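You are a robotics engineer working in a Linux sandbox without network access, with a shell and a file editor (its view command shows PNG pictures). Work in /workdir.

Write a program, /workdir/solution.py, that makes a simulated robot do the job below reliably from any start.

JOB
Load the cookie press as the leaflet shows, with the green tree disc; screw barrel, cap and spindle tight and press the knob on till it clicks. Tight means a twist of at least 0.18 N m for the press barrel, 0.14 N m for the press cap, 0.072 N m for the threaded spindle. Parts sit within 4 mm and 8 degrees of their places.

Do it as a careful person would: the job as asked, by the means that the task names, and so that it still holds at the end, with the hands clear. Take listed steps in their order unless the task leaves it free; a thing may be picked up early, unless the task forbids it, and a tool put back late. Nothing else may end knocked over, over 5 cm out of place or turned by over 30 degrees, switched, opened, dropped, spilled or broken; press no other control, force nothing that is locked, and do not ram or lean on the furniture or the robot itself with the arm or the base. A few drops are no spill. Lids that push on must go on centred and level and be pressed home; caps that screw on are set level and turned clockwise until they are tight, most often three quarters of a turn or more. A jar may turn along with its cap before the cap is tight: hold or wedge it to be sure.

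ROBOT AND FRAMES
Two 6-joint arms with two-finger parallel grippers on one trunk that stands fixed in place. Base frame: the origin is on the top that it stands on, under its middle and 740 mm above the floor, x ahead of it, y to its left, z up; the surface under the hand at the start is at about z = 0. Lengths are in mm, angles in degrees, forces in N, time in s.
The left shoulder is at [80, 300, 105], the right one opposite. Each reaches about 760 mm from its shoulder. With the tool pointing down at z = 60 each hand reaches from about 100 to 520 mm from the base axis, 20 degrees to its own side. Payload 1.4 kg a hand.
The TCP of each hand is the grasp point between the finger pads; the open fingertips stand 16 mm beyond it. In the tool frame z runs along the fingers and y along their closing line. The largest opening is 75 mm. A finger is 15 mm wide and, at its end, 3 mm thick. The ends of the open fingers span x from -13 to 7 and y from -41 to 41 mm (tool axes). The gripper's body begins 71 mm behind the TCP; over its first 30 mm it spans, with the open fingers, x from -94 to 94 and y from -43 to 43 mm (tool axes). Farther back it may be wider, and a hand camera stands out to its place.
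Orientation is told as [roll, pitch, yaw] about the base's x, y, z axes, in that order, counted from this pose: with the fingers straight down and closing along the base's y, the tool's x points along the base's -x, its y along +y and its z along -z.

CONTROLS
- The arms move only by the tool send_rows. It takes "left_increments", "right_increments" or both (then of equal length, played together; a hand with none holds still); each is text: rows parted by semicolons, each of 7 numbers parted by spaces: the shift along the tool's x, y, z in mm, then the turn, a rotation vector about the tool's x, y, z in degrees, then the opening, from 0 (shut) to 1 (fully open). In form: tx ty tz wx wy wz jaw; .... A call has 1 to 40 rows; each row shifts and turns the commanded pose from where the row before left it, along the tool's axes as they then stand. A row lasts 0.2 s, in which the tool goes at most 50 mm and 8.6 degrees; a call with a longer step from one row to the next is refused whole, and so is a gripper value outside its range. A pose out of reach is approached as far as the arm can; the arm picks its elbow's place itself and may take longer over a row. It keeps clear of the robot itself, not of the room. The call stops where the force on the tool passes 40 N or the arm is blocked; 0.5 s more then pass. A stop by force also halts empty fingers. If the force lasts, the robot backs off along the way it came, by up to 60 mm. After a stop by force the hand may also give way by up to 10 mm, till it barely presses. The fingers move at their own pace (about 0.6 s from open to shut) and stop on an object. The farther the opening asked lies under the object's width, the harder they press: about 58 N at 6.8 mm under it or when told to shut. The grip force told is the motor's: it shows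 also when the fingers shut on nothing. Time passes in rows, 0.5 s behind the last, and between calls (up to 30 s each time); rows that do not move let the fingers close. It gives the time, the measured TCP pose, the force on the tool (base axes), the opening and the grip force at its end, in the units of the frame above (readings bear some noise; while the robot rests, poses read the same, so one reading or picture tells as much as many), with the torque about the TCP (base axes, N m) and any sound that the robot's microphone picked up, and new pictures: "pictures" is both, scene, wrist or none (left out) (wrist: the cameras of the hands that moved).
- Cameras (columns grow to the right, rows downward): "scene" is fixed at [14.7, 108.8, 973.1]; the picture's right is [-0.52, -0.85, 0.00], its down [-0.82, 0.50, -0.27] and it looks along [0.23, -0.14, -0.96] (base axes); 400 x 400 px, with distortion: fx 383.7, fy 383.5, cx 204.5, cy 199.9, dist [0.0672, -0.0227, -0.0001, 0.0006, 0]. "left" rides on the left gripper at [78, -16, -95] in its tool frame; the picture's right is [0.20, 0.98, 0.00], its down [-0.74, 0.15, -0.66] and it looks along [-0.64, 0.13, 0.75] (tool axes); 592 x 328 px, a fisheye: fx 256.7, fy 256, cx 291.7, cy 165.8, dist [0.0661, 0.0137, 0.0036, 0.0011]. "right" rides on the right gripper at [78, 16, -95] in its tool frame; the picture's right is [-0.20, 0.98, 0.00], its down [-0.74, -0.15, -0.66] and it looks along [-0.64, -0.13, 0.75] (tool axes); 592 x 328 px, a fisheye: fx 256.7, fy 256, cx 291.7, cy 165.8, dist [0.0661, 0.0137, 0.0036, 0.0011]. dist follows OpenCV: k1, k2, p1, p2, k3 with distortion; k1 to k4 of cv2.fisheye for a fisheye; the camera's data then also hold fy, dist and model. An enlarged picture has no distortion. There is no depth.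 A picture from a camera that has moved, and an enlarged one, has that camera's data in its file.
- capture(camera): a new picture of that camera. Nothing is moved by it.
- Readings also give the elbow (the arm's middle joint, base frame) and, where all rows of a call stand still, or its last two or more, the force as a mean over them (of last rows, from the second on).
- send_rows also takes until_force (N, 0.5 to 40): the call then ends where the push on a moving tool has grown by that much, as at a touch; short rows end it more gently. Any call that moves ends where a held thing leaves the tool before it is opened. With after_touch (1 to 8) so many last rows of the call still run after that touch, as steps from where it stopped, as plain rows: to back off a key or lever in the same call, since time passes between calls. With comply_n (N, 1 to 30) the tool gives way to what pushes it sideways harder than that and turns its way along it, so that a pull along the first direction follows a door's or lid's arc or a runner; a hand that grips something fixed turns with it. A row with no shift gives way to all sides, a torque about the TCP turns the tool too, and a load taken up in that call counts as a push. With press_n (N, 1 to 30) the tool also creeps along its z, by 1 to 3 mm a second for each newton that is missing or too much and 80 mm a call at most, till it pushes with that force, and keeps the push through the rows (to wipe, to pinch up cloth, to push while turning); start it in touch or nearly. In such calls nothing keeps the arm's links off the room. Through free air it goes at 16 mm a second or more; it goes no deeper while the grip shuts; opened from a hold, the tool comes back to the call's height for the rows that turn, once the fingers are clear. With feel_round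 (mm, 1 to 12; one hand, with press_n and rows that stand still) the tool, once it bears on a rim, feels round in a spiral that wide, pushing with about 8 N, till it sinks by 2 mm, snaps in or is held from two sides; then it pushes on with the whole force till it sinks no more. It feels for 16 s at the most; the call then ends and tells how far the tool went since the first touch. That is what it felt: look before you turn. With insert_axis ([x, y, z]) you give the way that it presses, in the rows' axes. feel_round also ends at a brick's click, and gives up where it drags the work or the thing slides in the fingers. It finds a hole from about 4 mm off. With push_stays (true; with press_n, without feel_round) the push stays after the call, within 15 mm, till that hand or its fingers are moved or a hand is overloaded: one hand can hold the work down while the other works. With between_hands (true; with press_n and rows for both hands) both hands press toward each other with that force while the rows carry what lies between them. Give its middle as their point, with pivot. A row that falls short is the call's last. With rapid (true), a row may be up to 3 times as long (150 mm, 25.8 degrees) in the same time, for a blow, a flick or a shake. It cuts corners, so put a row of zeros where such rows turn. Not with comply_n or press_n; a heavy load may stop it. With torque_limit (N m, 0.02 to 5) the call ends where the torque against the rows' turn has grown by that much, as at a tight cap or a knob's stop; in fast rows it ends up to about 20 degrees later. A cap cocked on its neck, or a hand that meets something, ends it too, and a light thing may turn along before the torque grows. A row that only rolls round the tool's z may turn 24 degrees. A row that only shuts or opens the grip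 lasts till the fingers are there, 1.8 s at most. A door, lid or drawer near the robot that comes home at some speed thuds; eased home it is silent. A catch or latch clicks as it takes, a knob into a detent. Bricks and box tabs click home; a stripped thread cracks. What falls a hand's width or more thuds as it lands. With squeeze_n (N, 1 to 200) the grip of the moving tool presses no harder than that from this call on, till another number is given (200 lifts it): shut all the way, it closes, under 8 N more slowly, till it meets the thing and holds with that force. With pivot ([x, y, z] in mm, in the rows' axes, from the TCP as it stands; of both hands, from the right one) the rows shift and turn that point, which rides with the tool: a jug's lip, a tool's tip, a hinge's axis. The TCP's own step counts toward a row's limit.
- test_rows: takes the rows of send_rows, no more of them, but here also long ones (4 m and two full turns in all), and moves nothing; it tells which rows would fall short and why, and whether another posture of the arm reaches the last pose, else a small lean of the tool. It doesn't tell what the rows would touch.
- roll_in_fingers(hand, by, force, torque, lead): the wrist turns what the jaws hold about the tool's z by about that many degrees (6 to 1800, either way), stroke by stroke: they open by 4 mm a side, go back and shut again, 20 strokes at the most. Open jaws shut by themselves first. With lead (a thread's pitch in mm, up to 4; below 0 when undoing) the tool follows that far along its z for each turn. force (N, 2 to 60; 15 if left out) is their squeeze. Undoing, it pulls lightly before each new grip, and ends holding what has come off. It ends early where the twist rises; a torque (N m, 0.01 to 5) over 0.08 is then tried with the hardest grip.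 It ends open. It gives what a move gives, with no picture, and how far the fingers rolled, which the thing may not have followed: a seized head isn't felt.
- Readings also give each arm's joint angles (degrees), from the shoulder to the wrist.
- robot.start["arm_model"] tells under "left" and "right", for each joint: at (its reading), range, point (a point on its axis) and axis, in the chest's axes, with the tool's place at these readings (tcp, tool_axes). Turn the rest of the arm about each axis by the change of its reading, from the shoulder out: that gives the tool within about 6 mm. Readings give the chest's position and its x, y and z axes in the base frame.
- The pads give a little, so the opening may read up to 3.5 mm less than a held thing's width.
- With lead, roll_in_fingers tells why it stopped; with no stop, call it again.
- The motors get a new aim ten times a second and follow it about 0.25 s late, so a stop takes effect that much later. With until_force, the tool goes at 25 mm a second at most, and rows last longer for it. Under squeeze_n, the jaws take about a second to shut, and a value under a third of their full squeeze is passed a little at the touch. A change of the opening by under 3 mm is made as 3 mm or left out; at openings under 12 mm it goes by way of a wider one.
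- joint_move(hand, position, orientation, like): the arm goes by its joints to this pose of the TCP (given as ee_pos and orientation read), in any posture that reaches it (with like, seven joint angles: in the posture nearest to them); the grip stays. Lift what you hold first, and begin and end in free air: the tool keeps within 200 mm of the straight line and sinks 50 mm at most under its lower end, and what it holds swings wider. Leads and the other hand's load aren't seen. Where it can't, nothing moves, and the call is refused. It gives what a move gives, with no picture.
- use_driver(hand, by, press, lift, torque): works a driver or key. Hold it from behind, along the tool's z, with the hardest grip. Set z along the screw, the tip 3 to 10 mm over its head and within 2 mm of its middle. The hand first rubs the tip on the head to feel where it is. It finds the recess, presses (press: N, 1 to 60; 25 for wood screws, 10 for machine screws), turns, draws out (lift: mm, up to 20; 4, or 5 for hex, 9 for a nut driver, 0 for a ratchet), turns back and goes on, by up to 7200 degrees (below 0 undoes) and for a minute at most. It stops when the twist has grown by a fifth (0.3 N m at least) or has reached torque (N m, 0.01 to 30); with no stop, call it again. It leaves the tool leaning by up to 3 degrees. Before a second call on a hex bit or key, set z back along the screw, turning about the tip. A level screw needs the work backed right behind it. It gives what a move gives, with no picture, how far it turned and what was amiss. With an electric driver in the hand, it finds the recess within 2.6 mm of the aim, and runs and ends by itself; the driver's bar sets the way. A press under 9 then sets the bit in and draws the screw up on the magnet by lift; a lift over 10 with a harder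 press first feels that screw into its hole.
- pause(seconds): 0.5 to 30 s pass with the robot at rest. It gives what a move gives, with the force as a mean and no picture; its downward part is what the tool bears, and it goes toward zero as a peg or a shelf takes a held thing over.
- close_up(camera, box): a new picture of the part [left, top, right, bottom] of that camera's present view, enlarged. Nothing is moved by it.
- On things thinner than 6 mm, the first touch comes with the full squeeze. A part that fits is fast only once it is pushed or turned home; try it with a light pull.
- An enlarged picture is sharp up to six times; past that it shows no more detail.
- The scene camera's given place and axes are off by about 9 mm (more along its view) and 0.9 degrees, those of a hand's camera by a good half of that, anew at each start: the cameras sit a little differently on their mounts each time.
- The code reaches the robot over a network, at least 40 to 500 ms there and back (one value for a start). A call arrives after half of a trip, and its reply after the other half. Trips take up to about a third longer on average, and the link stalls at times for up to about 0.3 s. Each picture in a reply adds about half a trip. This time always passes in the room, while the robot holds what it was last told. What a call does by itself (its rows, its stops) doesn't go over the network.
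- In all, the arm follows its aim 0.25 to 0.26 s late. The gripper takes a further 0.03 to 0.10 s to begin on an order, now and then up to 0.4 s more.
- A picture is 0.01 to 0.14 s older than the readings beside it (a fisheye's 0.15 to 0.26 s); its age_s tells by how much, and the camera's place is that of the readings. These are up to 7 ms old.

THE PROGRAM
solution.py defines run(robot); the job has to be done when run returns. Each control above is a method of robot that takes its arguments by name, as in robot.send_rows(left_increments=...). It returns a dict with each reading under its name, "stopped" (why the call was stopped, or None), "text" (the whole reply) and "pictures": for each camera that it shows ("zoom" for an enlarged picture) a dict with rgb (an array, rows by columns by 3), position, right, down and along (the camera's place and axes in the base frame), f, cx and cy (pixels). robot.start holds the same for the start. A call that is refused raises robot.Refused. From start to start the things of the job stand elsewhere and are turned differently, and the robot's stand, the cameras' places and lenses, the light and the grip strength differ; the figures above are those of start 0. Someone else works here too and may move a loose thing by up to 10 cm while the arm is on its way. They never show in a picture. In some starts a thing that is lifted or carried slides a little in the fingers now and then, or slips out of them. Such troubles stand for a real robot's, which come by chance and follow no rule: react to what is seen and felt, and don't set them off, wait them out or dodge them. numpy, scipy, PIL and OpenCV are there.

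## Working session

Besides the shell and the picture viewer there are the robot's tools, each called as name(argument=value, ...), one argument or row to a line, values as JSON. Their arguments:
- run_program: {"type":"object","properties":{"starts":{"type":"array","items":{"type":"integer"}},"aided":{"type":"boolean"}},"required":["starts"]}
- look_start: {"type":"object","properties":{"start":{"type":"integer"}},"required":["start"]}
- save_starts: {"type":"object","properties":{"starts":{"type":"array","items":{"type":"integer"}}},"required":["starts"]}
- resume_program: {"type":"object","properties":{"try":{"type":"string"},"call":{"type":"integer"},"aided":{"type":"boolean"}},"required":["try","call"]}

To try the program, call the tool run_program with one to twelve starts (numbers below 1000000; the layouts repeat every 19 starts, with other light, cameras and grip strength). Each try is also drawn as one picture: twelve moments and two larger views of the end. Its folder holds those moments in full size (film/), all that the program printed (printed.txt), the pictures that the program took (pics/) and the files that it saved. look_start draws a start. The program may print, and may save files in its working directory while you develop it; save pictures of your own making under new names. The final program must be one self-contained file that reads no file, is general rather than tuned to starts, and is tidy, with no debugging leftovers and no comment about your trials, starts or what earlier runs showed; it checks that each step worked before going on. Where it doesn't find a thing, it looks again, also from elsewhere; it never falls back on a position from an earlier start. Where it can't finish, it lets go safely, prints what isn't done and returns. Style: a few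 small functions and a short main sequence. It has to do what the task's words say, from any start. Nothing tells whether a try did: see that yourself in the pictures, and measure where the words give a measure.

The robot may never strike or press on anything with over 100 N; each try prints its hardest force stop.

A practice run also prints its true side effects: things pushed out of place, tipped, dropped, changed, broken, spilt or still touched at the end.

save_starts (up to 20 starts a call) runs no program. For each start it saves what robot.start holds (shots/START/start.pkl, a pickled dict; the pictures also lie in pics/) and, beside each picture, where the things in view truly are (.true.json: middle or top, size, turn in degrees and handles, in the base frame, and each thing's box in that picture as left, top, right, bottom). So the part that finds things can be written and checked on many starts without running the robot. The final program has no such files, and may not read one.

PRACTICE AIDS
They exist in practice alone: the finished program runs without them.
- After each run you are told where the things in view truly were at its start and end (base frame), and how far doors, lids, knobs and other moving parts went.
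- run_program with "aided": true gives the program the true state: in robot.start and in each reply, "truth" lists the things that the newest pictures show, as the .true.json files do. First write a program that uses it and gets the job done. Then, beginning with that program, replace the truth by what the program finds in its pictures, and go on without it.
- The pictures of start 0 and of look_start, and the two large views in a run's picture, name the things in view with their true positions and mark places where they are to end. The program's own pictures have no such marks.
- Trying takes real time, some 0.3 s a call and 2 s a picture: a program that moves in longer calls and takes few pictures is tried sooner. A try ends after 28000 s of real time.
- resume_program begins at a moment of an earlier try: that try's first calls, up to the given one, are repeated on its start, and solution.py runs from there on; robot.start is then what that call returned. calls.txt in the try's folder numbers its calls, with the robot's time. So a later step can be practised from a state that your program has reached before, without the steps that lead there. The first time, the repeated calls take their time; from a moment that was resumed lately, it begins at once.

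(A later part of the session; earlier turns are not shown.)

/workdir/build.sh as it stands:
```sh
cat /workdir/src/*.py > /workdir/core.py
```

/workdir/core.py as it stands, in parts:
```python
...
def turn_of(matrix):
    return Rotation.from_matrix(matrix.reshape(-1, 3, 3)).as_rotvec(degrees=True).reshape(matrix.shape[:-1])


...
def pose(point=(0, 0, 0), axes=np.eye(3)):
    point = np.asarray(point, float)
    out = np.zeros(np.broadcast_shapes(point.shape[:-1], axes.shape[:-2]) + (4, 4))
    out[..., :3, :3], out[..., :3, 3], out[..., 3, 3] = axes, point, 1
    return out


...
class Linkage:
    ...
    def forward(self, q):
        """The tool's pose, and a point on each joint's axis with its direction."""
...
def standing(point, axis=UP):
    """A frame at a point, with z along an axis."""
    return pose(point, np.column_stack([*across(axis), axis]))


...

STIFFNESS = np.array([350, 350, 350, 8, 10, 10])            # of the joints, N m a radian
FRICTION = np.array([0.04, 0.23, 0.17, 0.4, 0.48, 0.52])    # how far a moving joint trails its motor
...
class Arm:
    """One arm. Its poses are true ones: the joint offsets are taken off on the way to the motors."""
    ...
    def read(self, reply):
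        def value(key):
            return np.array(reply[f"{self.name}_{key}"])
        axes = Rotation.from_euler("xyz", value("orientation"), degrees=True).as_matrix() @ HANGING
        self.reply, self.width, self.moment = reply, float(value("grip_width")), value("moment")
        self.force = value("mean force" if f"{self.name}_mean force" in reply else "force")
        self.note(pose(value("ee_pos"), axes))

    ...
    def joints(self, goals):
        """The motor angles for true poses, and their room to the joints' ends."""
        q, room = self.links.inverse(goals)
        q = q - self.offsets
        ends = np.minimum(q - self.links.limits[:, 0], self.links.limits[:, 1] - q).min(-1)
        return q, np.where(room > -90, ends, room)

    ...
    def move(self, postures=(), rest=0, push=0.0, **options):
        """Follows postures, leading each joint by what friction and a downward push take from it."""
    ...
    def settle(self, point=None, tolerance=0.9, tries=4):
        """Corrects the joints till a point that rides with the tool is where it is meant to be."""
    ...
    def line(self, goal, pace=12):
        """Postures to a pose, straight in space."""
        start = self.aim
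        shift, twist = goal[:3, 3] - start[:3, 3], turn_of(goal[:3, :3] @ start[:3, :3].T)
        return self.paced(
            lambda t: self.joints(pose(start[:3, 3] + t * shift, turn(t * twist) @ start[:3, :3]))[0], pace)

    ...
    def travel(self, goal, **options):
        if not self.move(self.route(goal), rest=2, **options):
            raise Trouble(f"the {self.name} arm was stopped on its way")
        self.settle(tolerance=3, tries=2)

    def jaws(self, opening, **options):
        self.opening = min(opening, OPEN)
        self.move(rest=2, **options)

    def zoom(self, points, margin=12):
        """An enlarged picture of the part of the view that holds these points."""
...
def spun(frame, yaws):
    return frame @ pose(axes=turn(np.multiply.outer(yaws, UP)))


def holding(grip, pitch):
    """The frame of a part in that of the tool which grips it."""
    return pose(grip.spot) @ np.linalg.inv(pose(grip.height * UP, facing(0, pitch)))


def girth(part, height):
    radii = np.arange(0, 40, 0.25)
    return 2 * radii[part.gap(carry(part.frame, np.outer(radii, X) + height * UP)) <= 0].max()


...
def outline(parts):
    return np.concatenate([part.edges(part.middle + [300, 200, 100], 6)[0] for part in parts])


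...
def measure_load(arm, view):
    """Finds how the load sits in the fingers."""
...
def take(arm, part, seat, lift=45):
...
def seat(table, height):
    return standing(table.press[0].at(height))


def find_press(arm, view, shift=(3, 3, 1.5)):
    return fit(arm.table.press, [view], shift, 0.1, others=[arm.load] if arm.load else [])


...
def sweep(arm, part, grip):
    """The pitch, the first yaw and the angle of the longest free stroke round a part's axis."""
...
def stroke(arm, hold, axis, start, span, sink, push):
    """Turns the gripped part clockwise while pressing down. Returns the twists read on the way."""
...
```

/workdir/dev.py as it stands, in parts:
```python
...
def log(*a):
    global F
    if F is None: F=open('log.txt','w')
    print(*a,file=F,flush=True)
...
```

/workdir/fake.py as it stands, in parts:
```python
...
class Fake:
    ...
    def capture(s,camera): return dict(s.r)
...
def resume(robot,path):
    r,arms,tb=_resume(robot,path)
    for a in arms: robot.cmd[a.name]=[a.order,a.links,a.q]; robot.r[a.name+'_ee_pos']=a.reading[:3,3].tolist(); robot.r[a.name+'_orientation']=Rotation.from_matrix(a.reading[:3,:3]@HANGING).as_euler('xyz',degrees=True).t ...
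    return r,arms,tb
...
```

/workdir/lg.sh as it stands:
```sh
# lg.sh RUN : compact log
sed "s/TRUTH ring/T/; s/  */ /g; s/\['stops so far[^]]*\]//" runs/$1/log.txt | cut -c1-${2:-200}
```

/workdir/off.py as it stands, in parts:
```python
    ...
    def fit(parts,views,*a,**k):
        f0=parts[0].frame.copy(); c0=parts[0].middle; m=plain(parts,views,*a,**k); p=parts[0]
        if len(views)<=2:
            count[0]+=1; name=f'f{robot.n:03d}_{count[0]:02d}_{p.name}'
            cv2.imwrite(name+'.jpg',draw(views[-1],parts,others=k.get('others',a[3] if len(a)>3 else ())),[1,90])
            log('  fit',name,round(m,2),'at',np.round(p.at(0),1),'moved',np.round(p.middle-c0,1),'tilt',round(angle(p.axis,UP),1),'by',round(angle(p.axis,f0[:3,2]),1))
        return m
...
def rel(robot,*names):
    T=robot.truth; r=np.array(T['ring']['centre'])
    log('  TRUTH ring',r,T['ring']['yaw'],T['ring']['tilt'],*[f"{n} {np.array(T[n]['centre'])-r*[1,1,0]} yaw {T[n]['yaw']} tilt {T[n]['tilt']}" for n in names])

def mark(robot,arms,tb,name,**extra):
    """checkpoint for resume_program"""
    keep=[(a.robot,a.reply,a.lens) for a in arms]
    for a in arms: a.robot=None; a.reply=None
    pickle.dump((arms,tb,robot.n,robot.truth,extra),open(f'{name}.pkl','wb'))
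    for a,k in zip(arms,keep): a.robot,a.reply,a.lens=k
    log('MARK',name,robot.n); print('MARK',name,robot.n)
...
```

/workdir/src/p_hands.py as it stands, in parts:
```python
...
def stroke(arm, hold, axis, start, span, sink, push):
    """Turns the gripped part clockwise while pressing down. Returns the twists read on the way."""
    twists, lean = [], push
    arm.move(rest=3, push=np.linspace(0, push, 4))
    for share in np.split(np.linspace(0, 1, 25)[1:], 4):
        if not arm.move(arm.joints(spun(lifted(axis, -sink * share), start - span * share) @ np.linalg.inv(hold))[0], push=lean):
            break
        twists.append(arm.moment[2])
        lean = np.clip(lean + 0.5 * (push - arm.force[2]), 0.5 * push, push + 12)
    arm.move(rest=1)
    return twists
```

```bash
cd /workdir && sh lg.sh 019_start2 | grep -E "TWISTS| T |fit|MARK|foot|n6 |#(29|30)" | cut -c1-170; python mont.py tmp/m.png 5 0.5 runs/019_start2/f*_*.jpg
```

```text
 fit f215_01_cap 0.73 at [236.6 -33.1 112.3] moved [-0.8 -0.1 0.4] tilt 0.5 by 0.5
 #219 301.7 r n6 [236.2, -18.0, 131.7] [-1.9, -14.3, 97.3] F [3.2, 5.2, 5.0] [-0.08, 0.17, 0.07] w 54.2 57.9 
 #220 303.4 r n6 [235.5, -18.2, 131.5] [-0.2, -15.6, 59.4] F [2.8, 5.6, 9.0] [-0.14, 0.22, 0.12] w 54.2 57.8 
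 #221 305.2 r n6 [233.9, -19.3, 130.7] [1.6, -14.4, 21.5] F [-3.0, -3.9, 2.6] [0.12, 0.06, 0.12] w 54.2 58.4 
 #222 307.0 r n6 [234.0, -19.0, 129.6] [2.5, -13.2, -16.2] F [-2.7, -4.4, 7.5] [0.14, 0.14, 0.1] w 54.2 57.9 
TWISTS 8 [0.07 0.12 0.12 0.1 ] -0.06
 T [239. -31. 11.] -70.0 0 cap [ 0. 0. 122.] yaw 89.0 tilt 0 barrel [ 0. 0. 65.] yaw -102.0 tilt 0
 fit f228_02_cap 0.75 at [234. -36.1 111.5] moved [-2.6 -3.1 -0.8] tilt 0.7 by 0.3
 #232 322.7 r n6 [232.4, -22.9, 129.8] [-2.1, -14.4, 96.7] F [-0.2, -0.5, 15.5] [-0.24, 0.41, 0.1] w 54.7 57.4 
 #233 324.5 r n6 [232.0, -22.4, 129.4] [-0.2, -15.1, 59.4] F [-1.0, -1.9, 14.1] [-0.08, 0.32, 0.13] w 54.7 58.2 
 #234 326.2 r n6 [231.4, -21.3, 128.4] [1.5, -14.4, 21.5] F [-1.2, -2.6, 19.5] [0.12, 0.14, 0.13] w 54.7 58.2 
 #235 328.0 r n6 [232.1, -20.0, 127.6] [2.8, -13.1, -16.2] F [-1.3, -0.7, 19.0] [-0.21, 0.17, 0.11] w 54.7 57.7 
TWISTS 20 [0.1 0.13 0.13 0.11] -0.09
 T [239. -32. 11.] -71.0 0 cap [ 0. 0. 121.] yaw -61.0 tilt 0 barrel [ 0. 0. 65.] yaw -103.0 tilt 0
 fit f240_03_cap 0.74 at [233.6 -36.8 109.7] moved [-0.3 -0.6 -1.8] tilt 1.0 by 0.3
 #244 342.6 r n6 [232.2, -22.9, 126.4] [-1.8, -14.5, 97.4] F [2.1, 1.3, 21.5] [-0.34, 0.5, 0.09] w 54.2 58.1 
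 #245 344.4 r n6 [231.5, -21.3, 126.6] [0.0, -15.1, 59.3] F [-0.2, -3.1, 19.2] [0.17, 0.36, 0.13] w 54.4 58.1 
 #246 346.4 r n6 [231.1, -21.9, 124.4] [1.4, -14.2, 21.5] F [-0.2, -1.9, 22.1] [0.2, 0.32, 0.11] w 54.2 57.7 
 #247 348.2 r n6 [232.2, -22.0, 122.8] [2.2, -13.4, -16.9] F [-0.7, -0.6, 22.5] [-0.1, 0.14, 0.13] w 54.2 57.9 
TWISTS 26 [0.09 0.13 0.11 0.13] -0.09
 T [239. -32. 11.] -72.0 0 cap [ 0. 0. 120.] yaw 150.0 tilt 0 barrel [ 0. 0. 65.] yaw -103.0 tilt 0
 fit f252_04_cap 0.74 at [233.2 -36.4 108.3] moved [-0.3 0.3 -1.4] tilt 1.1 by 0.1
 #256 362.5 r n6 [231.8, -22.6, 125.2] [-1.7, -14.1, 97.3] F [2.3, 1.5, 22.7] [-0.16, 0.44, 0.1] w 54.6 57.3 
 #257 364.3 r n6 [232.1, -22.4, 125.4] [-0.1, -15.1, 59.4] F [-0.4, -0.4, 21.5] [-0.12, 0.35, 0.13] w 54.6 58.5 
 #258 366.1 r n6 [231.4, -21.9, 123.9] [1.1, -14.2, 22.3] F [-0.1, -2.3, 21.4] [0.23, 0.14, 0.3] w 54.6 58.6 
 #259 367.8 r n6 [230.8, -21.3, 121.6] [2.1, -12.9, -14.9] F [-2.8, -0.6, 22.4] [-0.12, 0.17, 0.37] w 54.6 57.5 
TWISTS 26 [0.1 0.13 0.3 0.37] -0.06
 T [238. -32. 11.] -100.0 0 cap [ 0. 0. 119.] yaw 1.0 tilt 0 barrel [ 0. 0. 65.] yaw -135.0 tilt 0
 fit f265_05_cap 0.73 at [232.3 -36.4 108.2] moved [-1. -0. -0.2] tilt 1.1 by 0.1
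 #269 383.2 r n6 [229.6, -30.2, 125.2] [-1.8, -12.5, 98.2] F [-2.2, -2.6, 20.2] [-0.19, 0.17, 0.32] w 54.7 58.2 
 #270 384.9 r n6 [223.8, -37.0, 123.7] [-0.6, -11.4, 60.7] F [-2.1, -3.9, 22.1] [-0.04, 0.27, 0.34] w 54.7 57.5 
 #271 386.7 r n6 [213.6, -38.4, 122.3] [-0.3, -9.1, 23.6] F [-1.2, -2.7, 25.0] [0.18, 0.41, 0.36] w 54.9 58.3 
 #272 388.5 r n6 [206.6, -29.3, 122.3] [-0.3, -6.9, -13.6] F [-5.9, -1.9, 22.8] [0.3, 0.21, 0.27] w 54.9 57.5 
TWISTS 26 [0.32 0.34 0.36 0.27] -0.04
 T [222. -37. 11.] 113.0 0 cap [ 0. 0. 119.] yaw -146.0 tilt 0 barrel [ 0. 0. 65.] yaw 78.0 tilt 0
 fit f277_06_ring 0.06 at [236. -30.5 10. ] moved [-0. 1.7 9.1] tilt 1.5 by 0.0
MARK cap_tight 277
 fit f279_07_spindle 0.38 at [ 317.4 -257.7 9.7] moved [ 2.5 -1.7 0.4] tilt 0.6 by 0.6
 #281 399.3 r n6 [326.0, -242.8, 104.9] [3.1, -37.8, -26.6] F [-1.11, 1.54, 2.82] [-0.02, 0.05, -0.08] w 40.0 0.0 
 fit f286_08_spindle 0.43 at [ 316.4 -257.5 59.3] moved [-1.1 1.4 -0.2] tilt 0.5 by 0.6
 T [222. -37. 11.] 113.0 0 spindle [ 102. -211. 112.] yaw -89.0 tilt 0
 fit f290_09_spindle 0.43 at [238.1 -30.7 147. ] moved [-0.1 0.6 -0.4] tilt 0.9 by 0.5
 fit f290_10_ring 0.1 at [231.8 -28. 11.3] moved [-4.1 2.5 1.3] tilt 1.5 by 0.0
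 #291 416.0 r n3 [233.9, -16.1, 245.2] [-3.4, -36.8, 111.3] F [3.36, 1.47, -0.09] [-0.09, -0.05, 0.02] w 20.7 58.2 
 fit f292_11_spindle 0.42 at [234.9 -29.1 148.1] moved [-0. 0.2 -0.1] tilt 0.8 by 0.1
 fit f292_12_ring 0.1 at [227. -23.2 10.8] moved [-4.8 4.8 -0.5] tilt 1.4 by 0.0
 #293 418.2 r n4 [228.3, -11.3, 241.7] [-3.1, -37.2, 111.0] F [5.33, 2.94, 4.17] [0.01, 0.04, 0.04] w 20.7 57.7 
 #294 419.4 r n3 [228.8, -11.5, 241.9] [-3.0, -37.4, 110.9] F [1.61, 1.35, -0.66] [-0.09, -0.08, -0.01] w 20.7 57.8 
 #295 420.5 r n3 [228.2, -11.5, 243.5] [-3.5, -37.7, 111.2] F [3.95, 3.18, 2.75] [-0.09, -0.07, -0.01] w 20.7 57.9 
 #296 421.7 r n3 [229.1, -9.8, 243.1] [-3.8, -37.8, 111.4] F [-1.32, -1.58, -0.61] [-0.1, -0.08, 0.03] w 20.7 58.2 
 #297 422.9 r n3 [229.1, -9.3, 243.4] [-3.2, -37.6, 111.1] F [-3.74, -4.06, -6.12] [0.02, -0.12, 0.02] w 20.7 57.7 
 T [222. -37. 11.] 113.0 0 spindle [ 12. 18. 199.] yaw 45.0 tilt 1
MARK spindle_over 298
 #299 424.3 r n4 [227.9, -10.0, 239.4] [-3.0, -37.5, 111.1] F [5.51, 3.54, 3.98] [-0.07, 0.0, 0.03] w 20.7 57.9 
foot [ 2.17 1.29 131.52]
 T [222. -37. 11.] 113.0 0 spindle [ 11. 17. 194.] yaw 45.0 tilt 1
 #301 425.8 r n4 [227.5, -10.2, 236.1] [-3.1, -37.5, 111.2] F [5.59, 3.02, 4.0] [-0.04, 0.01, 0.01] w 20.7 58.3 
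foot [ 1.88 1.12 128.21]
 T [222. -37. 11.] 113.0 0 spindle [ 11. 17. 191.] yaw 45.0 tilt 1
 #303 427.2 r n4 [227.4, -10.4, 233.2] [-3.1, -37.5, 111.2] F [5.51, 3.33, 4.28] [-0.08, -0.04, 0.03] w 20.7 57.6 
foot [ 1.76 0.91 125.31]
 T [222. -37. 11.] 113.0 0 spindle [ 11. 17. 188.] yaw 45.0 tilt 1
 #305 428.6 r n4 [226.5, -9.4, 230.4] [-3.1, -37.6, 111.3] F [5.12, 3.13, 4.16] [-0.06, -0.02, 0.04] w 20.7 58.3 
foot [ 0.86 2.04 122.49]
 T [222. -37. 11.] 113.0 0 spindle [ 10. 18. 185.] yaw 45.0 tilt 1
MARK spindle_on 306
```

View /workdir/tmp/m.png

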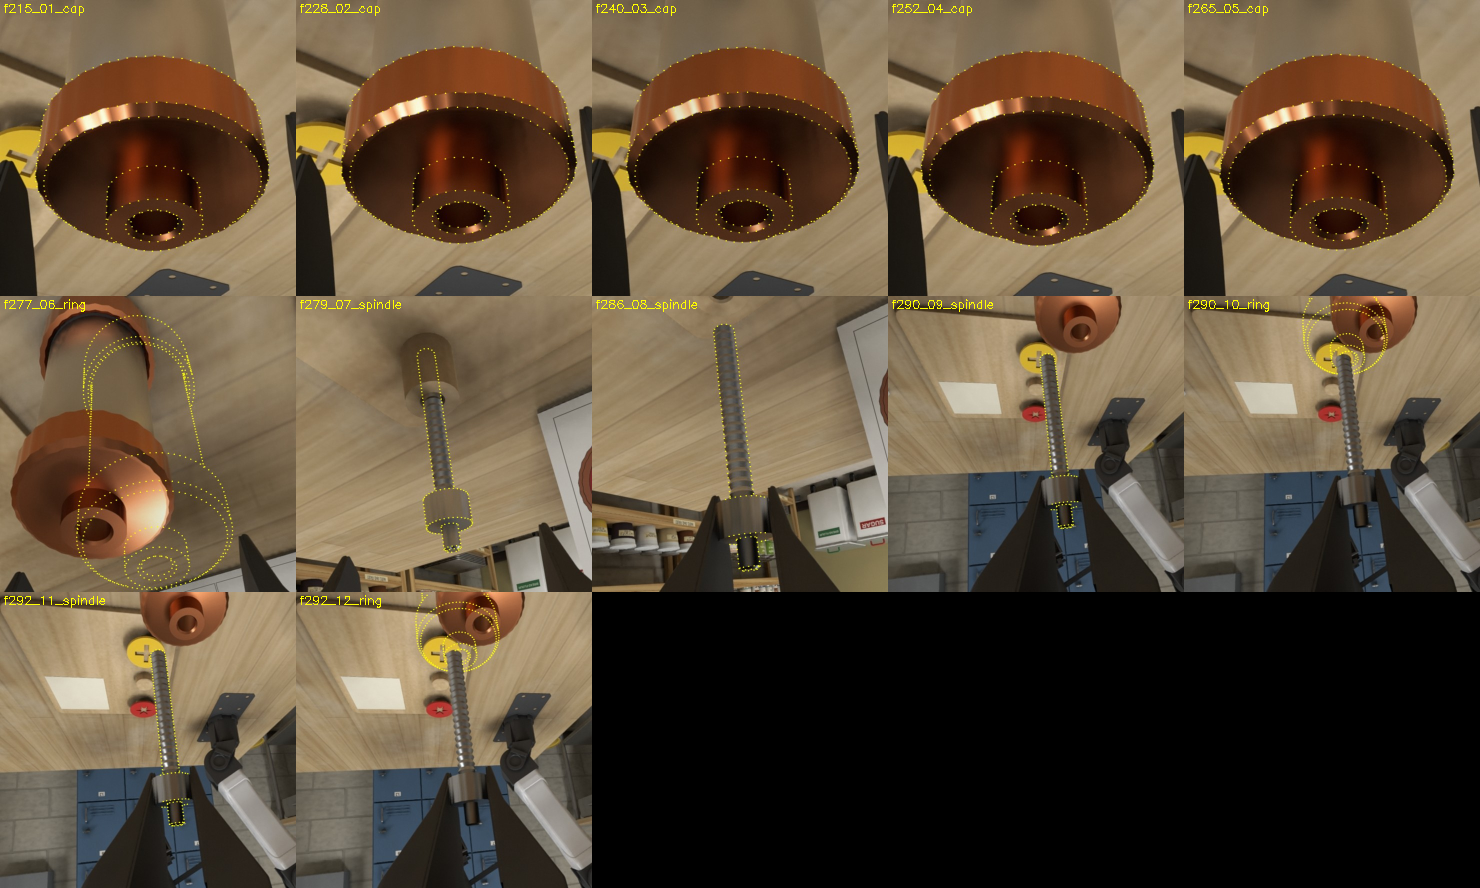

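```bash
cd /workdir
cat > solution.py <<'E'
import sys; sys.path.insert(0,'/workdir')
from off import *
def run(robot):
    robot,arms,tb=resume(robot,'019_start2/cap_tight'); L,R=arms; P=tb.parts; ring=P['ring']; b=P['barrel']
    def peek(*n): robot.capture(camera='scene'); rel(robot,*n)
    def restack(at,h):
        for p,z in zip(tb.press,(0,10,12.4,12.4,91.4,106)): p.frame=standing(at+(z-h)*UP)
    def screw(a,d,grip,pitch,start,span,lead,pushes,held=False):
        hold=holding(grip,pitch)
        for k,push in enumerate(pushes):
            if not(held and k==0):
                a.opening=girth(d,grip.height)+14
                y0=turn_of(a.aim[:3,:3]@(standing(d.at(0))@np.linalg.inv(hold))[:3,:3].T)[2]; y0=start-(start-y0+30)%360+30
                a.move(a.joints(spun(standing(d.at(0)),np.linspace(y0,start,26)[1:])@np.linalg.inv(hold))[0],rest=2); back=a.moment[2]; a.settle(tolerance=1.5,tries=2)
                core.fit([d],[a.zoom(outline([d]))],(2,2,1.5),0.5,others=tb.press)
                a.move(a.line(spun(standing(d.at(0)),start)@np.linalg.inv(hold),4),rest=1); a.jaws(0,squeeze_n=200); h=hold
            else: h=np.linalg.inv(a.aim)@spun(standing(d.at(0)),start); a.load=None; back=0
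            t=stroke(a,h,standing(d.at(0)),start,span,lead*span/360,push); log('TWISTS',push,np.array(t),back)
            d.frame=a.tool@h; a.jaws(a.width+14); peek(d.name,'cap')
            if min(t[-2:])>0.2: break
    restack(np.array([217,-42,1.5]),0); find_press(R,R.zoom(outline(tb.press)),4); find_press(R,R.zoom(outline(tb.press)),2)
    log('SPINDLE'); d=P['spindle']; g=GRIPS['spindle']; f=d.frame; d.frame=seat(tb,130); score,pitch,start,span=sweep(R,d,g); log('sweep',pitch,start,span); d.frame=f
    GRIPS['spindle']=g._replace(pitches=(pitch,)); take(R,d,seat(tb,135),50); peek('spindle')
    d.frame=R.tool@R.hold; y=turn_of(np.linalg.inv(R.hold)[:3,:3]@holding(g,pitch)[:3,:3])[2]; R.hold=spun(R.hold,y)
    over=lambda h:spun(seat(tb,h),start)@np.linalg.inv(R.hold)
    R.travel(over(146))
    for k in range(2):
        R.move(R.line(over(138),5),rest=2); v=R.zoom(np.r_[outline([d]),outline([P['cap']])]); measure_load(R,v); find_press(R,v)
    R.move(R.line(over(135),5),rest=2); R.settle(d.at(0)); peek('spindle')
    mark(robot,arms,tb,'spindle_over')
    for h in (131,128,125,122,119,116):
        R.move(R.line(over(h),2),rest=2); log('foot',d.at(0)-ring.at(0)); peek('spindle')
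        if R.force[2]>7: break
    mark(robot,arms,tb,'spindle_on',start=start,span=span,pitch=pitch)
    R.move(R.line(spun(standing(d.at(0)),start)@np.linalg.inv(R.hold)))
    screw(R,d,g,pitch,start,span,4,[6,8]+[14]*8,True)
    mark(robot,arms,tb,'spindle_tight')
E
OMP_NUM_THREADS=1 python fake.py 2 | tail -5; grep sweep tmp/fake_start2/log.txt
```

```text
MARK spindle_over 294
MARK spindle_on 306
sweep 30 108.0 102Traceback (most recent call last):
  File "/workdir/fake.py", line 41, in <module>
    t=time.time(); f=Fake(n); runpy.run_path('/workdir/solution.py')['run'](f); print('sim',f.r['clock'],'cpu',time.time()-t)
                              ~~~~~~~~~~~~~~~~~~~~~~~~~~~~~~~~~~~~~~~~~~~~~^^^
  File "/workdir/solution.py", line 36, in run
    screw(R,d,g,pitch,start,span,4,[6,8]+[14]*8,True)
    ~~~~~^^^^^^^^^^^^^^^^^^^^^^^^^^^^^^^^^^^^^^^^^^^^
  File "/workdir/solution.py", line 18, in screw
    t=stroke(a,h,standing(d.at(0)),start,span,lead*span/360,push); log('TWISTS',push,np.array(t),back)
  File "/workdir/core.py", line 845, in stroke
    arm.move(rest=1)
    ~~~~~~~~^^^^^^^^
  File "/workdir/core.py", line 509, in move
    return self.send(orders, **options)
           ~~~~~~~~~^^^^^^^^^^^^^^^^^^^
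  File "/workdir/core.py", line 492, in send
    self.read(self.robot.send_rows(**{f"{self.name}_increments": ";".join(rows)}, **options))
              ~~~~~~~~~~~~~~~~~~~~^^^^^^^^^^^^^^^^^^^^^^^^^^^^^^^^^^^^^^^^^^^^^^^^^^^^^^^^^^
  File "/workdir/dev.py", line 19, in call
    r=getattr(s.robot,name)(**kw); s.n+=1; s.clock=r.get('clock',s.clock); s.truth.update(truth(r))
  File "/workdir/fake.py", line 17, in send_rows
    assert norm(r[:3])<=50 and norm(r[3:6])<=8.6 and 0<=r[6]<=1,r
           ^^^^^^^^^^^^^^^^^^^^^^^^^^^^^^^^^^^^^^^^^^^^^^^^^^^^
AssertionError: [-28.03  15.88  -4.82  -3.85  -7.44   3.22   0.  ]
```

```bash
cd /workdir && python - <<'E'
p='/workdir/src/p_hands.py'; s=open(p).read()
s=s.replace("""push + 12)
    arm.move(rest=1)""","""push + 6)
    arm.move(rest=3, push=np.linspace(lean, 0, 5)[1:])""")
open(p,'w').write(s)
p='/workdir/off.py'; s=open(p).read()
s+='''
def torques():
    plain=Arm.send; f=open('tau.txt','w')
    def send(a,postures,**k):
        r=plain(a,postures,**k); T,P,A=a.links.forward(a.q)
        tau=np.cross(A,T[:3,3]-P)@a.force/1000+A@a.moment
        print(a.robot.n,*np.round(postures[-1]-a.q,3),*np.round(tau,3),file=f,flush=True); return r
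    Arm.send=send
'''
open(p,'w').write(s)
E
sh build.sh; sed -i "s/L,R=arms;/L,R=arms; torques();/" solution.py; OMP_NUM_THREADS=1 python fake.py 2 | tail -5
```

```text
MARK spindle_over 294
MARK spindle_on 306
MARK spindle_tight 423
sim 225.30000000000018 cpu 4.814019680023193
```

resume_program(
  try="019_start2",
  call=277,
  aided=true,
)

```text
start 2: the program ran to its end; ended at 621 s after 149 calls; force stops 0; side effects: none; picture: runs/020_start2/film.png
truly, at the start (base frame, mm): press nose ring middle [235.0, -29.0, 11.0], turned -80.0 degrees; tree disc middle [235.0, 160.0, 23.0], turned -90.0 degrees; chilled dough log middle [335.0, 205.0, 47.0], turned -90.0 degrees; piston middle [186.0, -138.0, 19.0], turned 134.0 degrees; press barrel middle [351.0, 135.0, 32.0], turned 89.0 degrees; press cap middle [356.0, -181.0, 21.0], turned -130.0 degrees; threaded spindle middle [327.0, -247.0, 62.0], turned -89.0 degrees; press knob middle [245.0, -216.0, 18.0], turned -45.0 degrees; parts board middle [275.0, -198.0, 18.0], turned -89.0 degrees; star disc middle [235.0, 222.0, 23.0], turned -90.0 degrees; disc board middle [290.0, 160.0, 11.0], turned -90.0 degrees; cross disc middle [235.0, 98.0, 23.0], turned -90.0 degrees; leaflet middle [534.0, -17.0, 133.0], turned -94.0 degrees
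truly, at the end (base frame, mm): press nose ring middle [219.0, -52.0, 11.0], turned 88.0 degrees; press barrel middle [219.0, -52.0, 65.0], turned 53.0 degrees; press cap middle [219.0, -52.0, 119.0], turned -171.0 degrees; threaded spindle middle [219.0, -52.0, 170.0], turned 89.0 degrees; press knob middle [245.0, -216.0, 18.0], turned -45.0 degrees; star disc middle [235.0, 222.0, 23.0], turned -90.0 degrees; cross disc middle [235.0, 98.0, 23.0], turned -90.0 degrees; parts board middle [275.0, -198.0, 18.0], turned -89.0 degrees; disc board middle [290.0, 160.0, 11.0], turned -90.0 degrees; leaflet middle [534.0, -17.0, 133.0], turned -94.0 degrees
MARK spindle_over 299
MARK spindle_on 305
MARK spindle_tight 426
```

```bash
cd /workdir && sh lg.sh 020_start2 | grep -E "TWISTS| T |fit|MARK|foot|#(29|30|31)" | cut -c1-150; python - <<'E'
import numpy as np
D=np.loadtxt('/workdir/runs/020_start2/tau.txt')
for j in range(6):
    x,y=np.diff(D[:,1+j]),np.diff(D[:,7+j]); k=x@y/(x@x); print(j,'K',round(np.degrees(k),1),'inv',round(np.degrees(y@y/(x@y)),1),'range',np.ptp(D[:,1+j]).round(1))
E
python mont.py tmp/m.png 6 0.4 $(ls runs/020_start2/f*_*.jpg | sed -n '2p;5,10p;13p;15,18p')
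```

```text
 fit f278_01_ring 0.5 at [218.2 -42.7 2.3] moved [ 1.3 -0.7 0.8] tilt 0.3 by 0.3
 fit f279_02_ring 0.52 at [218.6 -42. 2. ] moved [ 0.3 0.7 -0.2] tilt 0.3 by 0.1
 fit f281_03_spindle 0.41 at [ 317.4 -255.7 9.6] moved [2.2 0.2 0.3] tilt 0.3 by 0.3
 fit f289_04_spindle 0.44 at [ 317.3 -255.8 57.9] moved [-0.2 -0.2 -0.6] tilt 0.4 by 0.1
 T [222. -37. 11.] 113.0 0 spindle [ 103. -209. 111.] yaw -89.0 tilt 0
 #291 414.1 r n24 [218.5, -30.9, 246.3] [-2.6, -31.5, 110.0] F [-2.12, -3.0, -4.05] [0.01, -0.1, -0.09] w 20.2 57.9 
 #292 415.5 r n4 [218.0, -31.6, 238.2] [-2.6, -31.4, 110.3] F [3.8, 4.04, 3.64] [-0.09, 0.08, -0.06] w 20.2 58.4 
 fit f293_05_spindle 0.46 at [218.1 -44.3 140.7] moved [ 0. -0.5 0.1] tilt 0.6 by 0.2
 fit f293_06_ring 0.45 at [216. -40. 2.2] moved [-2.5 2. 0.2] tilt 0.4 by 0.1
 #294 417.5 r n3 [215.7, -29.2, 238.4] [-2.3, -31.6, 110.0] F [0.57, -1.48, -2.61] [-0.08, -0.07, 0.05] w 20.2 58.2 
 fit f295_07_spindle 0.47 at [215.5 -41.9 141. ] moved [ 0. -0.2 -0. ] tilt 0.7 by 0.2
 fit f295_08_ring 0.44 at [215.2 -40.3 2.1] moved [-0.8 -0.3 -0.1] tilt 0.4 by 0.0
 #296 419.3 r n3 [214.9, -29.6, 234.2] [-2.4, -31.2, 110.1] F [5.04, 3.5, 3.86] [-0.01, 0.08, 0.09] w 20.2 57.7 
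 #297 420.4 r n3 [215.6, -28.9, 234.9] [-2.8, -31.4, 110.3] F [5.02, 3.45, 4.04] [0.0, 0.07, 0.06] w 20.2 57.7 
 #298 421.6 r n3 [215.0, -28.2, 234.2] [-2.7, -31.5, 110.3] F [4.23, 3.22, 3.59] [-0.12, -0.04, 0.04] w 20.2 58.0 
 T [222. -37. 11.] 113.0 0 spindle [ -2. -1. 188.] yaw 33.0 tilt 1
MARK spindle_over 299
 #300 423.1 r n4 [215.2, -27.9, 231.0] [-2.8, -31.6, 110.3] F [3.86, 3.13, 3.62] [-0.05, -0.03, 0.02] w 20.2 58.2 
foot [ 0.94 0.27 131.52]
 T [222. -37. 11.] 113.0 0 spindle [ -2. 0. 185.] yaw 33.0 tilt 1
 #302 424.5 r n4 [215.2, -28.2, 228.1] [-2.6, -31.6, 110.2] F [4.14, 3.88, 3.76] [-0.06, 0.03, 0.01] w 20.2 58.1 
foot [ 0.63 -0.11 128.65]
 T [222. -38. 11.] 113.0 1 spindle [ -2. 1. 182.] yaw 33.0 tilt 1
 #304 426.0 r n4 [214.3, -28.9, 227.4] [-3.1, -32.0, 110.3] F [2.56, 1.23, 10.62] [-0.4, 0.11, -0.01] w 20.2 57.3 
foot [ 0.2 0.05 127.84]
 T [222. -38. 11.] 113.0 1 spindle [ -3. 1. 182.] yaw 33.0 tilt 1
MARK spindle_on 305
 #306 426.8 r n1 [214.3, -27.8, 227.3] [-3.0, -31.9, 110.3] F [-2.4, -4.6, -3.2] [-0.01, 0.05, 0.04] w 20.2 58.3 
 #307 428.2 r n4 [214.6, -28.0, 226.7] [-2.7, -31.6, 110.1] F [-0.1, 0.4, 5.7] [0.08, 0.05, 0.02] w 20.2 57.9 
 #308 429.9 r n6 [211.6, -29.2, 228.2] [-1.8, -33.1, 85.4] F [4.8, 1.3, 8.4] [-0.07, 0.14, 0.09] w 20.2 58.1 
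 #309 431.8 r n6 [210.9, -28.1, 228.7] [0.5, -33.4, 58.2] F [3.7, 1.1, 8.2] [0.0, 0.06, 0.1] w 20.2 57.7 
 #310 433.6 r n6 [209.6, -25.7, 227.4] [2.0, -32.6, 32.3] F [-0.6, -5.1, 1.0] [0.02, 0.06, 0.1] w 20.2 58.0 
 #311 435.3 r n6 [209.2, -23.7, 225.5] [3.1, -31.4, 6.3] F [0.5, -4.9, 1.1] [0.12, 0.01, 0.12] w 20.2 58.0 
 #312 436.7 r n4 [209.7, -24.5, 226.4] [3.4, -31.7, 5.1] F [1.9, 4.0, 5.8] [-0.1, 0.12, 0.09] w 20.2 58.3 
TWISTS 6 [0.09 0.1 0.1 0.12] 0
 #313 438.1 r n3 [209.0, -24.3, 226.0] [3.5, -31.6, 4.9] F [2.04, 3.29, 4.02] [-0.06, -0.01, 0.04] w 34.3 0.1 
 T [220. -39. 11.] 109.0 0 spindle [ 0. 0. 181.] yaw -69.0 tilt 0 cap [ 0. 0. 119.] yaw -151.0 tilt 0
 #315 444.2 r n27 [217.8, -30.0, 225.8] [-2.8, -32.1, 110.5] F [-4.29, -3.02, -4.83] [0.04, -0.04, -0.06] w 34.3 0.1 
 fit f316_09_spindle 0.51 at [215.9 -44.5 128.7] moved [-0.5 -2.3 -0.6] tilt 1.1 by 1.3
 #317 445.5 r n2 [215.2, -33.3, 224.2] [-3.0, -32.3, 110.7] F [3.3, 4.6, 4.5] [-0.12, -0.01, -0.05] w 34.3 0.0 
 #318 446.9 r n3 {'squeeze_n': 200} [215.0, -32.8, 224.4] [-2.9, -32.2, 110.8] F [-2.6, -2.51, -1.86] [0.13, 0.03, -0.01] w 20.7 58.2 
 #319 448.3 r n4 [215.0, -34.4, 223.8] [-2.8, -31.9, 110.6] F [3.1, 3.3, 7.7] [0.08, 0.15, -0.07] w 20.7 58.0 
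TWISTS 8 [0.1 0.12 0.1 0.11] -0.06
 T [220. -42. 11.] 106.0 0 spindle [ 0. 0. 179.] yaw -171.0 tilt 0 cap [ 0. 0. 119.] yaw -154.0 tilt 0
 fit f328_10_spindle 0.54 at [214.9 -47.2 127.7] moved [ 0.9 -1.2 1.5] tilt 1.0 by 0.6
TWISTS 14 [0.11 0.14 0.09 0.08] -0.09
 T [220. -43. 11.] 104.0 0 spindle [ 0. 0. 178.] yaw 85.0 tilt 0 cap [ 0. 0. 119.] yaw -156.0 tilt 0
 fit f341_11_spindle 0.53 at [215. -47.4 126. ] moved [ 1.9 1.2 -0.1] tilt 1.0 by 0.8
TWISTS 14 [0.11 0.12 0.07 0.12] -0.08
 T [220. -45. 11.] 101.0 0 spindle [ 0. 0. 177.] yaw -16.0 tilt 0 cap [ 0. 0. 119.] yaw -159.0 tilt 0
 fit f353_12_spindle 0.5 at [215.6 -50.7 125.2] moved [ 1.3 -0.3 -0.1] tilt 1.2 by 0.8
TWISTS 14 [0.1 0.07 0.14 0.08] -0.1
 T [219. -46. 11.] 99.0 0 spindle [ 0. 0. 176.] yaw -119.0 tilt 0 cap [ 0. 0. 119.] yaw -160.0 tilt 0
 fit f365_13_spindle 0.52 at [215.5 -51.4 124.1] moved [ 0.9 0.2 -0.9] tilt 1.0 by 1.0
TWISTS 14 [0.07 0.1 0.12 0.12] -0.06
 T [219. -47. 11.] 97.0 0 spindle [ 0. 0. 175.] yaw 140.0 tilt 0 cap [ 0. 0. 119.] yaw -162.0 tilt 0
 fit f377_14_spindle 0.49 at [215. -52.6 123.2] moved [-0.7 0.4 -1. ] tilt 1.1 by 1.2
TWISTS 14 [0.14 0.1 0.13 0.12] -0.06
 T [219. -48. 11.] 95.0 0 spindle [ 0. 0. 174.] yaw 38.0 tilt 0 cap [ 0. 0. 119.] yaw -164.0 tilt 0
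 fit f391_15_spindle 0.51 at [215.3 -53.1 122.2] moved [ 2.2 0.3 -0.7] tilt 0.9 by 0.6
TWISTS 14 [0.12 0.11 0.08 0.08] -0.13
 T [219. -49. 11.] 93.0 0 spindle [ 0. 0. 173.] yaw -65.0 tilt 0 cap [ 0. 0. 119.] yaw -166.0 tilt 0
 fit f404_16_spindle 0.48 at [214.6 -54.4 120.8] moved [-0.2 0. -2. ] tilt 1.0 by 1.2
TWISTS 14 [0.12 0.1 0.09 0.08] -0.08
 T [219. -51. 11.] 91.0 0 spindle [ 0. 0. 172.] yaw -167.0 tilt 0 cap [ 0. 0. 119.] yaw -169.0 tilt 0
 fit f416_17_spindle 0.51 at [214.6 -56.1 119.5] moved [ 0.8 -0.6 -0.6] tilt 1.0 by 1.2
TWISTS 14 [0.12 0.12 0.14 0.09] -0.07
 T [219. -52. 11.] 88.0 0 spindle [ 0. 0. 170.] yaw 89.0 tilt 0 cap [ 0. 0. 119.] yaw -171.0 tilt 0
MARK spindle_tight 426
0 K -12.3 inv -2748.0 range 0.7
1 K -139.1 inv -389.4 range 1.6
2 K -115.3 inv -1090.5 range 2.0
3 K -6.5 inv -202.9 range 8.5
4 K -10.9 inv -21.2 range 5.3
5 K -8.4 inv -21.9 range 2.9
```

View /workdir/tmp/m.png

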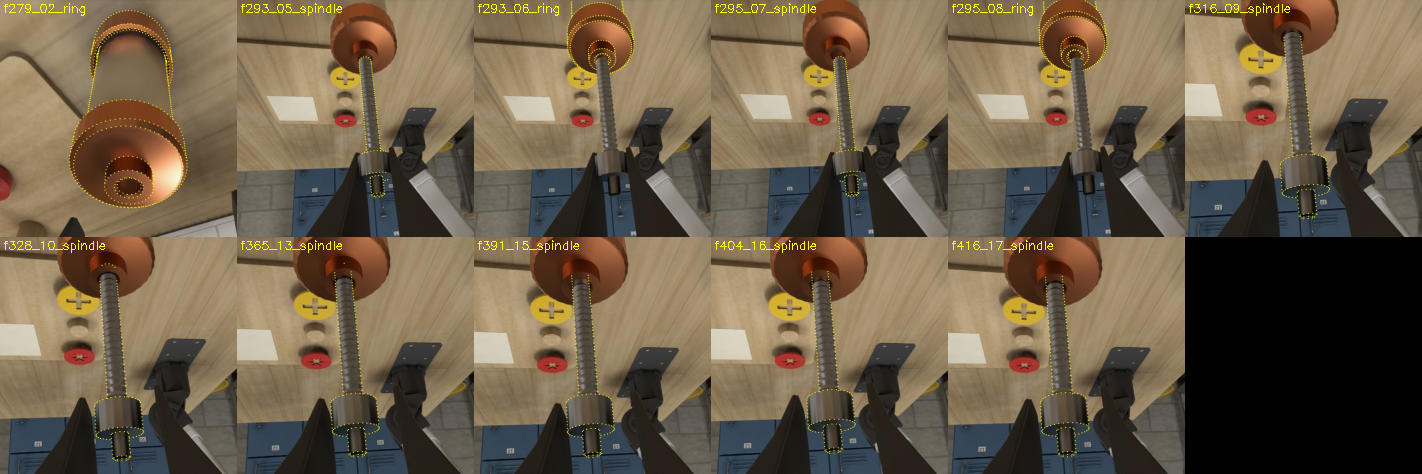

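```bash
cd /workdir && awk '$1>=340 && $1<=366' runs/020_start2/tau.txt; sh lg.sh 020_start2 | grep -E "^ #(34[2-9]|35[0-1]) " | cut -c1-150
python - <<'E'
s=open('/workdir/solution.py').read()
s=s.replace("019_start2/cap_tight","020_start2/spindle_tight")
s=s[:s.index("    restack(np.array")]+'''    d=P['spindle']; g=GRIPS['spindle']; score,pitch,start,span=sweep(R,d,g); log('sweep',pitch,start,span)
    screw(R,d,g,30,108,102,4,[16]*18)
    mark(robot,arms,tb,'spindle_tight')
'''
open('/workdir/solution.py','w').write(s)
E
OMP_NUM_THREADS=1 python fake.py 2 | tail -5
```

```text
340 0.198 0.048 -0.103 0.364 0.657 -0.468 0.402 0.817 2.233 1.484 -0.072 0.269
342 0.262 -0.107 0.081 -0.536 0.725 -0.13 0.459 0.829 2.4 1.692 -0.074 0.304
343 0.101 -0.069 0.077 -0.478 0.528 -0.3 0.058 0.233 0.71 0.586 -0.028 0.12
344 0.004 0.24 0.926 3.375 3.158 -0.226 -0.365 -3.858 -4.604 -1.247 -0.61 0.044
345 -0.075 0.458 0.777 5.77 2.081 1.48 -0.197 -3.309 -4.708 -1.806 -0.223 -0.146
346 -0.064 0.519 0.872 6.672 0.837 1.235 -0.592 -3.823 -5.268 -1.886 0.22 -0.127
347 0.187 0.327 1.123 5.746 -0.194 1.163 -0.783 -2.437 -2.636 -0.659 0.531 -0.109
348 0.322 0.587 0.921 4.468 -1.875 1.461 -0.749 -3.558 -3.281 -0.342 0.705 -0.135
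349 0.148 0.052 0.179 -0.388 0.292 0.098 0.185 -0.514 -1.095 -0.522 -0.086 0.086
350 0.126 0.12 -0.119 -0.216 0.264 0.139 0.383 -0.627 -1.977 -1.335 -0.049 0.198
352 -0.125 0.02 0.268 0.018 -0.667 -0.665 0.641 0.795 2.004 1.273 -0.138 0.28
354 -0.096 -0.015 0.294 0.016 -0.647 -0.64 0.808 0.571 1.79 1.208 -0.221 0.248
355 -0.031 0.097 0.176 0.149 -0.605 -0.642 0.105 -0.315 -0.756 -0.317 -0.11 0.101
356 -0.004 0.411 0.882 3.949 2.258 -0.33 -0.022 -3.261 -3.099 -0.2 -0.484 0.199
357 -0.075 0.681 0.668 5.807 2.446 1.586 -0.333 -4.03 -5.015 -1.412 -0.229 -0.077
358 0.064 0.701 0.644 6.365 1.193 1.254 0.033 -3.642 -4.18 -0.967 -0.108 -0.008
359 -0.119 0.854 0.5 6.464 -0.409 0.839 -0.297 -3.27 -3.562 -0.796 0.303 -0.121
360 0.094 0.544 0.842 4.272 -1.78 1.074 -0.743 -3.433 -2.999 -0.09 0.741 -0.173
361 -0.118 -0.024 0.316 -0.218 0.181 -0.103 -0.464 -0.404 -0.091 0.229 0.185 -0.008
362 0.022 -0.01 0.288 -0.293 0.259 -0.03 0.204 -0.226 -1.224 -0.968 -0.013 0.163
364 -0.088 0.257 -0.112 0.346 -0.412 -0.9 0.725 0.808 2.106 1.325 -0.149 0.241
366 -0.291 -0.19 0.466 -0.615 -0.472 -0.941 -0.103 -0.56 -1.316 -0.743 -0.086 -0.027
 #342 486.4 r n2 [215.8, -35.4, 222.5] [-2.8, -31.9, 110.7] F [-4.2, -4.0, -5.1] [-0.01, 0.07, -0.03] w 34.3 0.1 
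 #343 487.7 r n3 {'squeeze_n': 200} [215.5, -35.2, 222.6] [-2.9, -31.8, 110.7] F [-1.02, -1.43, -1.17] [-0.05, 0.11, 0.01] w 20.7 57.7 
 #344 489.1 r n4 [214.5, -37.0, 221.1] [-2.2, -31.1, 110.4] F [2.0, 1.3, 15.0] [0.07, 0.29, -0.04] w 20.7 57.6 
 #345 490.9 r n6 [209.8, -39.4, 222.1] [-1.3, -32.0, 85.2] F [2.5, 2.3, 13.4] [0.01, 0.11, 0.11] w 20.7 57.8 
 #346 492.6 r n6 [206.7, -38.7, 222.4] [0.6, -32.2, 58.7] F [3.4, 1.2, 15.2] [-0.03, 0.17, 0.12] w 20.7 58.1 
 #347 494.4 r n6 [205.9, -35.7, 221.6] [2.2, -31.2, 32.3] F [2.4, -1.5, 8.2] [0.11, 0.02, 0.07] w 20.7 58.2 
 #348 496.2 r n6 [205.8, -33.0, 219.7] [3.1, -30.2, 6.4] F [2.0, -2.3, 11.9] [0.09, 0.11, 0.12] w 20.7 58.2 
 #349 497.5 r n4 [208.7, -33.0, 221.9] [3.6, -31.5, 4.7] F [0.4, 2.1, 3.2] [-0.09, 0.17, -0.02] w 20.6 58.2 
 #350 498.9 r n3 [208.6, -33.2, 220.9] [3.5, -31.5, 4.8] F [1.26, 4.84, 4.52] [-0.05, 0.08, 0.0] w 34.7 0.0 
MARK spindle_tight 642
sim 367.20000000000005 cpu 3.660092830657959
```

```bash
cd /workdir && sed -i 's/350, 350, 350, 8, 10, 10\])  /350, 350, 350, 10, 10, 10]) /' src/d_arm.py && sh build.sh && grep -n "^STIFF" core.py
```

```text
440:STIFFNESS = np.array([350, 350, 350, 10, 10, 10])           # of the joints, N m a radian
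```

resume_program(
  try="020_start2",
  call=426,
  aided=true,
)

```text
start 2: the program ran to its end; ended at 722 s after 61 calls; force stops 0; side effects: none; picture: runs/021_start2/film.png
truly, at the start (base frame, mm): press nose ring middle [235.0, -29.0, 11.0], turned -80.0 degrees; tree disc middle [235.0, 160.0, 23.0], turned -90.0 degrees; chilled dough log middle [335.0, 205.0, 47.0], turned -90.0 degrees; piston middle [186.0, -138.0, 19.0], turned 134.0 degrees; press barrel middle [351.0, 135.0, 32.0], turned 89.0 degrees; press cap middle [356.0, -181.0, 21.0], turned -130.0 degrees; threaded spindle middle [327.0, -247.0, 62.0], turned -89.0 degrees; press knob middle [245.0, -216.0, 18.0], turned -45.0 degrees; parts board middle [275.0, -198.0, 18.0], turned -89.0 degrees; star disc middle [235.0, 222.0, 23.0], turned -90.0 degrees; disc board middle [290.0, 160.0, 11.0], turned -90.0 degrees; cross disc middle [235.0, 98.0, 23.0], turned -90.0 degrees; leaflet middle [534.0, -17.0, 133.0], turned -94.0 degrees
truly, at the end (base frame, mm): press nose ring middle [207.0, -59.0, 11.0], turned 16.0 degrees; press barrel middle [207.0, -59.0, 65.0], turned -19.0 degrees; press cap middle [207.0, -59.0, 119.0], turned 116.0 degrees; threaded spindle middle [207.0, -59.0, 166.0], turned -61.0 degrees; press knob middle [245.0, -216.0, 18.0], turned -45.0 degrees; star disc middle [235.0, 222.0, 23.0], turned -90.0 degrees; cross disc middle [235.0, 98.0, 23.0], turned -90.0 degrees; parts board middle [275.0, -198.0, 18.0], turned -89.0 degrees; disc board middle [290.0, 160.0, 11.0], turned -90.0 degrees; leaflet middle [534.0, -17.0, 133.0], turned -94.0 degrees
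MARK spindle_tight 487
```

```bash
cd /workdir && sh lg.sh 021_start2 | grep -E "TWISTS| T |fit|MARK|foot|#(47[89]|48)" | cut -c1-150; ls runs/004_start2/pics | head -60 | tr '\n' ' '; ls tmp | tr '\n' ' '
```

```text
 fit f428_01_spindle 0.52 at [214.8 -57.6 118.5] moved [ 1.1 -0.3 -0.9] tilt 1.1 by 1.2
TWISTS 16 [0.12 0.1 0.05 0.08] -0.05
 T [219. -53. 11.] 87.0 0 spindle [ 0. 0. 169.] yaw -11.0 tilt 0 cap [ 0. 0. 119.] yaw -172.0 tilt 0
 fit f440_02_spindle 0.51 at [214.8 -57.6 117.3] moved [ 0.6 -0.4 -1.5] tilt 0.9 by 1.5
TWISTS 16 [0.12 0.13 0.16 0.11] -0.06
 T [219. -54. 11.] 85.0 0 spindle [ 0. 0. 168.] yaw -114.0 tilt 0 cap [ 0. 0. 119.] yaw -174.0 tilt 0
 fit f453_03_spindle 0.52 at [214.4 -59.1 116.1] moved [ 1.2 -0.2 -0.5] tilt 1.0 by 1.0
TWISTS 16 [0.11 0.14 0.12 0.1 ] -0.06
 T [219. -56. 11.] 82.0 0 spindle [ 0. 0. 167.] yaw 144.0 tilt 0 cap [ 0. 0. 119.] yaw -178.0 tilt 0
 fit f465_04_spindle 0.49 at [214.7 -61. 115.3] moved [ 3. -0.2 0.4] tilt 1.1 by 0.5
TWISTS 16 [0.09 0.12 0.07 0.12] -0.07
 T [219. -57. 11.] 79.0 0 spindle [ 0. 0. 166.] yaw 42.0 tilt 0 cap [ 0. 0. 119.] yaw 179.0 tilt 0
 fit f477_05_spindle 0.5 at [214.2 -62.7 114.2] moved [ 1.6 -0.2 -0.4] tilt 1.0 by 0.7
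 #478 709.3 r n2 [214.2, -51.3, 211.8] [-3.2, -31.8, 110.5] F [-1.3, 0.1, -1.3] [0.01, -0.07, -0.07] w 34.7 0.0 
 #479 710.6 r n3 {'squeeze_n': 200} [214.2, -50.7, 211.7] [-3.1, -31.7, 110.6] F [-2.01, -0.97, -0.07] [0.07, 0.02, -0.05] w 20.6 58.1 
 #480 712.0 r n4 [213.1, -53.1, 209.4] [-2.5, -31.1, 110.4] F [1.1, 1.3, 17.9] [-0.14, 0.35, 0.0] w 20.6 58.1 
 #481 713.9 r n6 [210.0, -53.6, 210.8] [-1.5, -32.3, 85.1] F [1.3, -0.7, 10.9] [0.06, 0.23, 0.16] w 20.6 58.5 
 #482 715.6 r n6 [205.7, -56.9, 209.3] [0.2, -31.4, 59.0] F [2.4, -1.1, 16.0] [0.18, 0.17, 0.18] w 20.6 57.7 
 #483 717.4 r n6 [200.0, -56.7, 207.3] [1.6, -29.6, 33.4] F [-1.4, -3.0, 16.9] [0.17, -0.06, 0.22] w 20.6 58.2 
 #484 719.2 r n6 [198.1, -49.1, 206.7] [3.3, -28.9, 7.7] F [-2.1, -1.5, 17.8] [-0.2, 0.03, 0.26] w 20.6 58.3 
 #485 720.5 r n4 [203.3, -48.5, 210.8] [4.0, -30.4, 5.6] F [-2.7, 0.3, 4.9] [-0.09, 0.23, 0.13] w 20.6 57.5 
TWISTS 16 [0.16 0.18 0.22 0.26] -0.1
 #486 722.0 r n3 [207.6, -49.2, 209.9] [3.3, -31.3, 5.4] F [-1.98, -2.8, -1.41] [0.0, 0.11, 0.08] w 34.5 0.0 
 T [207. -59. 11.] 16.0 0 spindle [ 0. 0. 166.] yaw -61.0 tilt 0 cap [ 0. 0. 119.] yaw 116.0 tilt 0
MARK spindle_tight 487
000_left.json 000_left.png 000_right.json 000_right.png 000_scene.json 000_scene.png 006_right.json 006_right.png 007_zoom.json 007_zoom.png 011_right.json 011_right.png 012_zoom.json 012_zoom.png 015_right.json 015_right.png 017_zoom.json 017_zoom.png 020_right.json 020_right.png 021_zoom.json 021_zoom.png 025_right.json 025_right.png 026_zoom.json 026_zoom.png 030_right.json 030_right.png 031_zoom.json 031_zoom.png 034_right.json 034_right.png 036_zoom.json 036_zoom.png 039_right.json 039_right.png 040_zoom.json 040_zoom.png 044_right.json 044_right.png 045_zoom.json 045_zoom.png 046_zoom.json 046_zoom.png 047_zoom.json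 047_zoom.png 053_left.json 053_left.png 054_zoom.json 054_zoom.png 058_left.json 058_left.png 059_zoom.json 059_zoom.png 063_left.json 063_left.png 064_zoom.json 064_zoom.png 067_left.json 067_left.png a.png b.png c.png fake_start2 m.png o1 o2 v.py 
```

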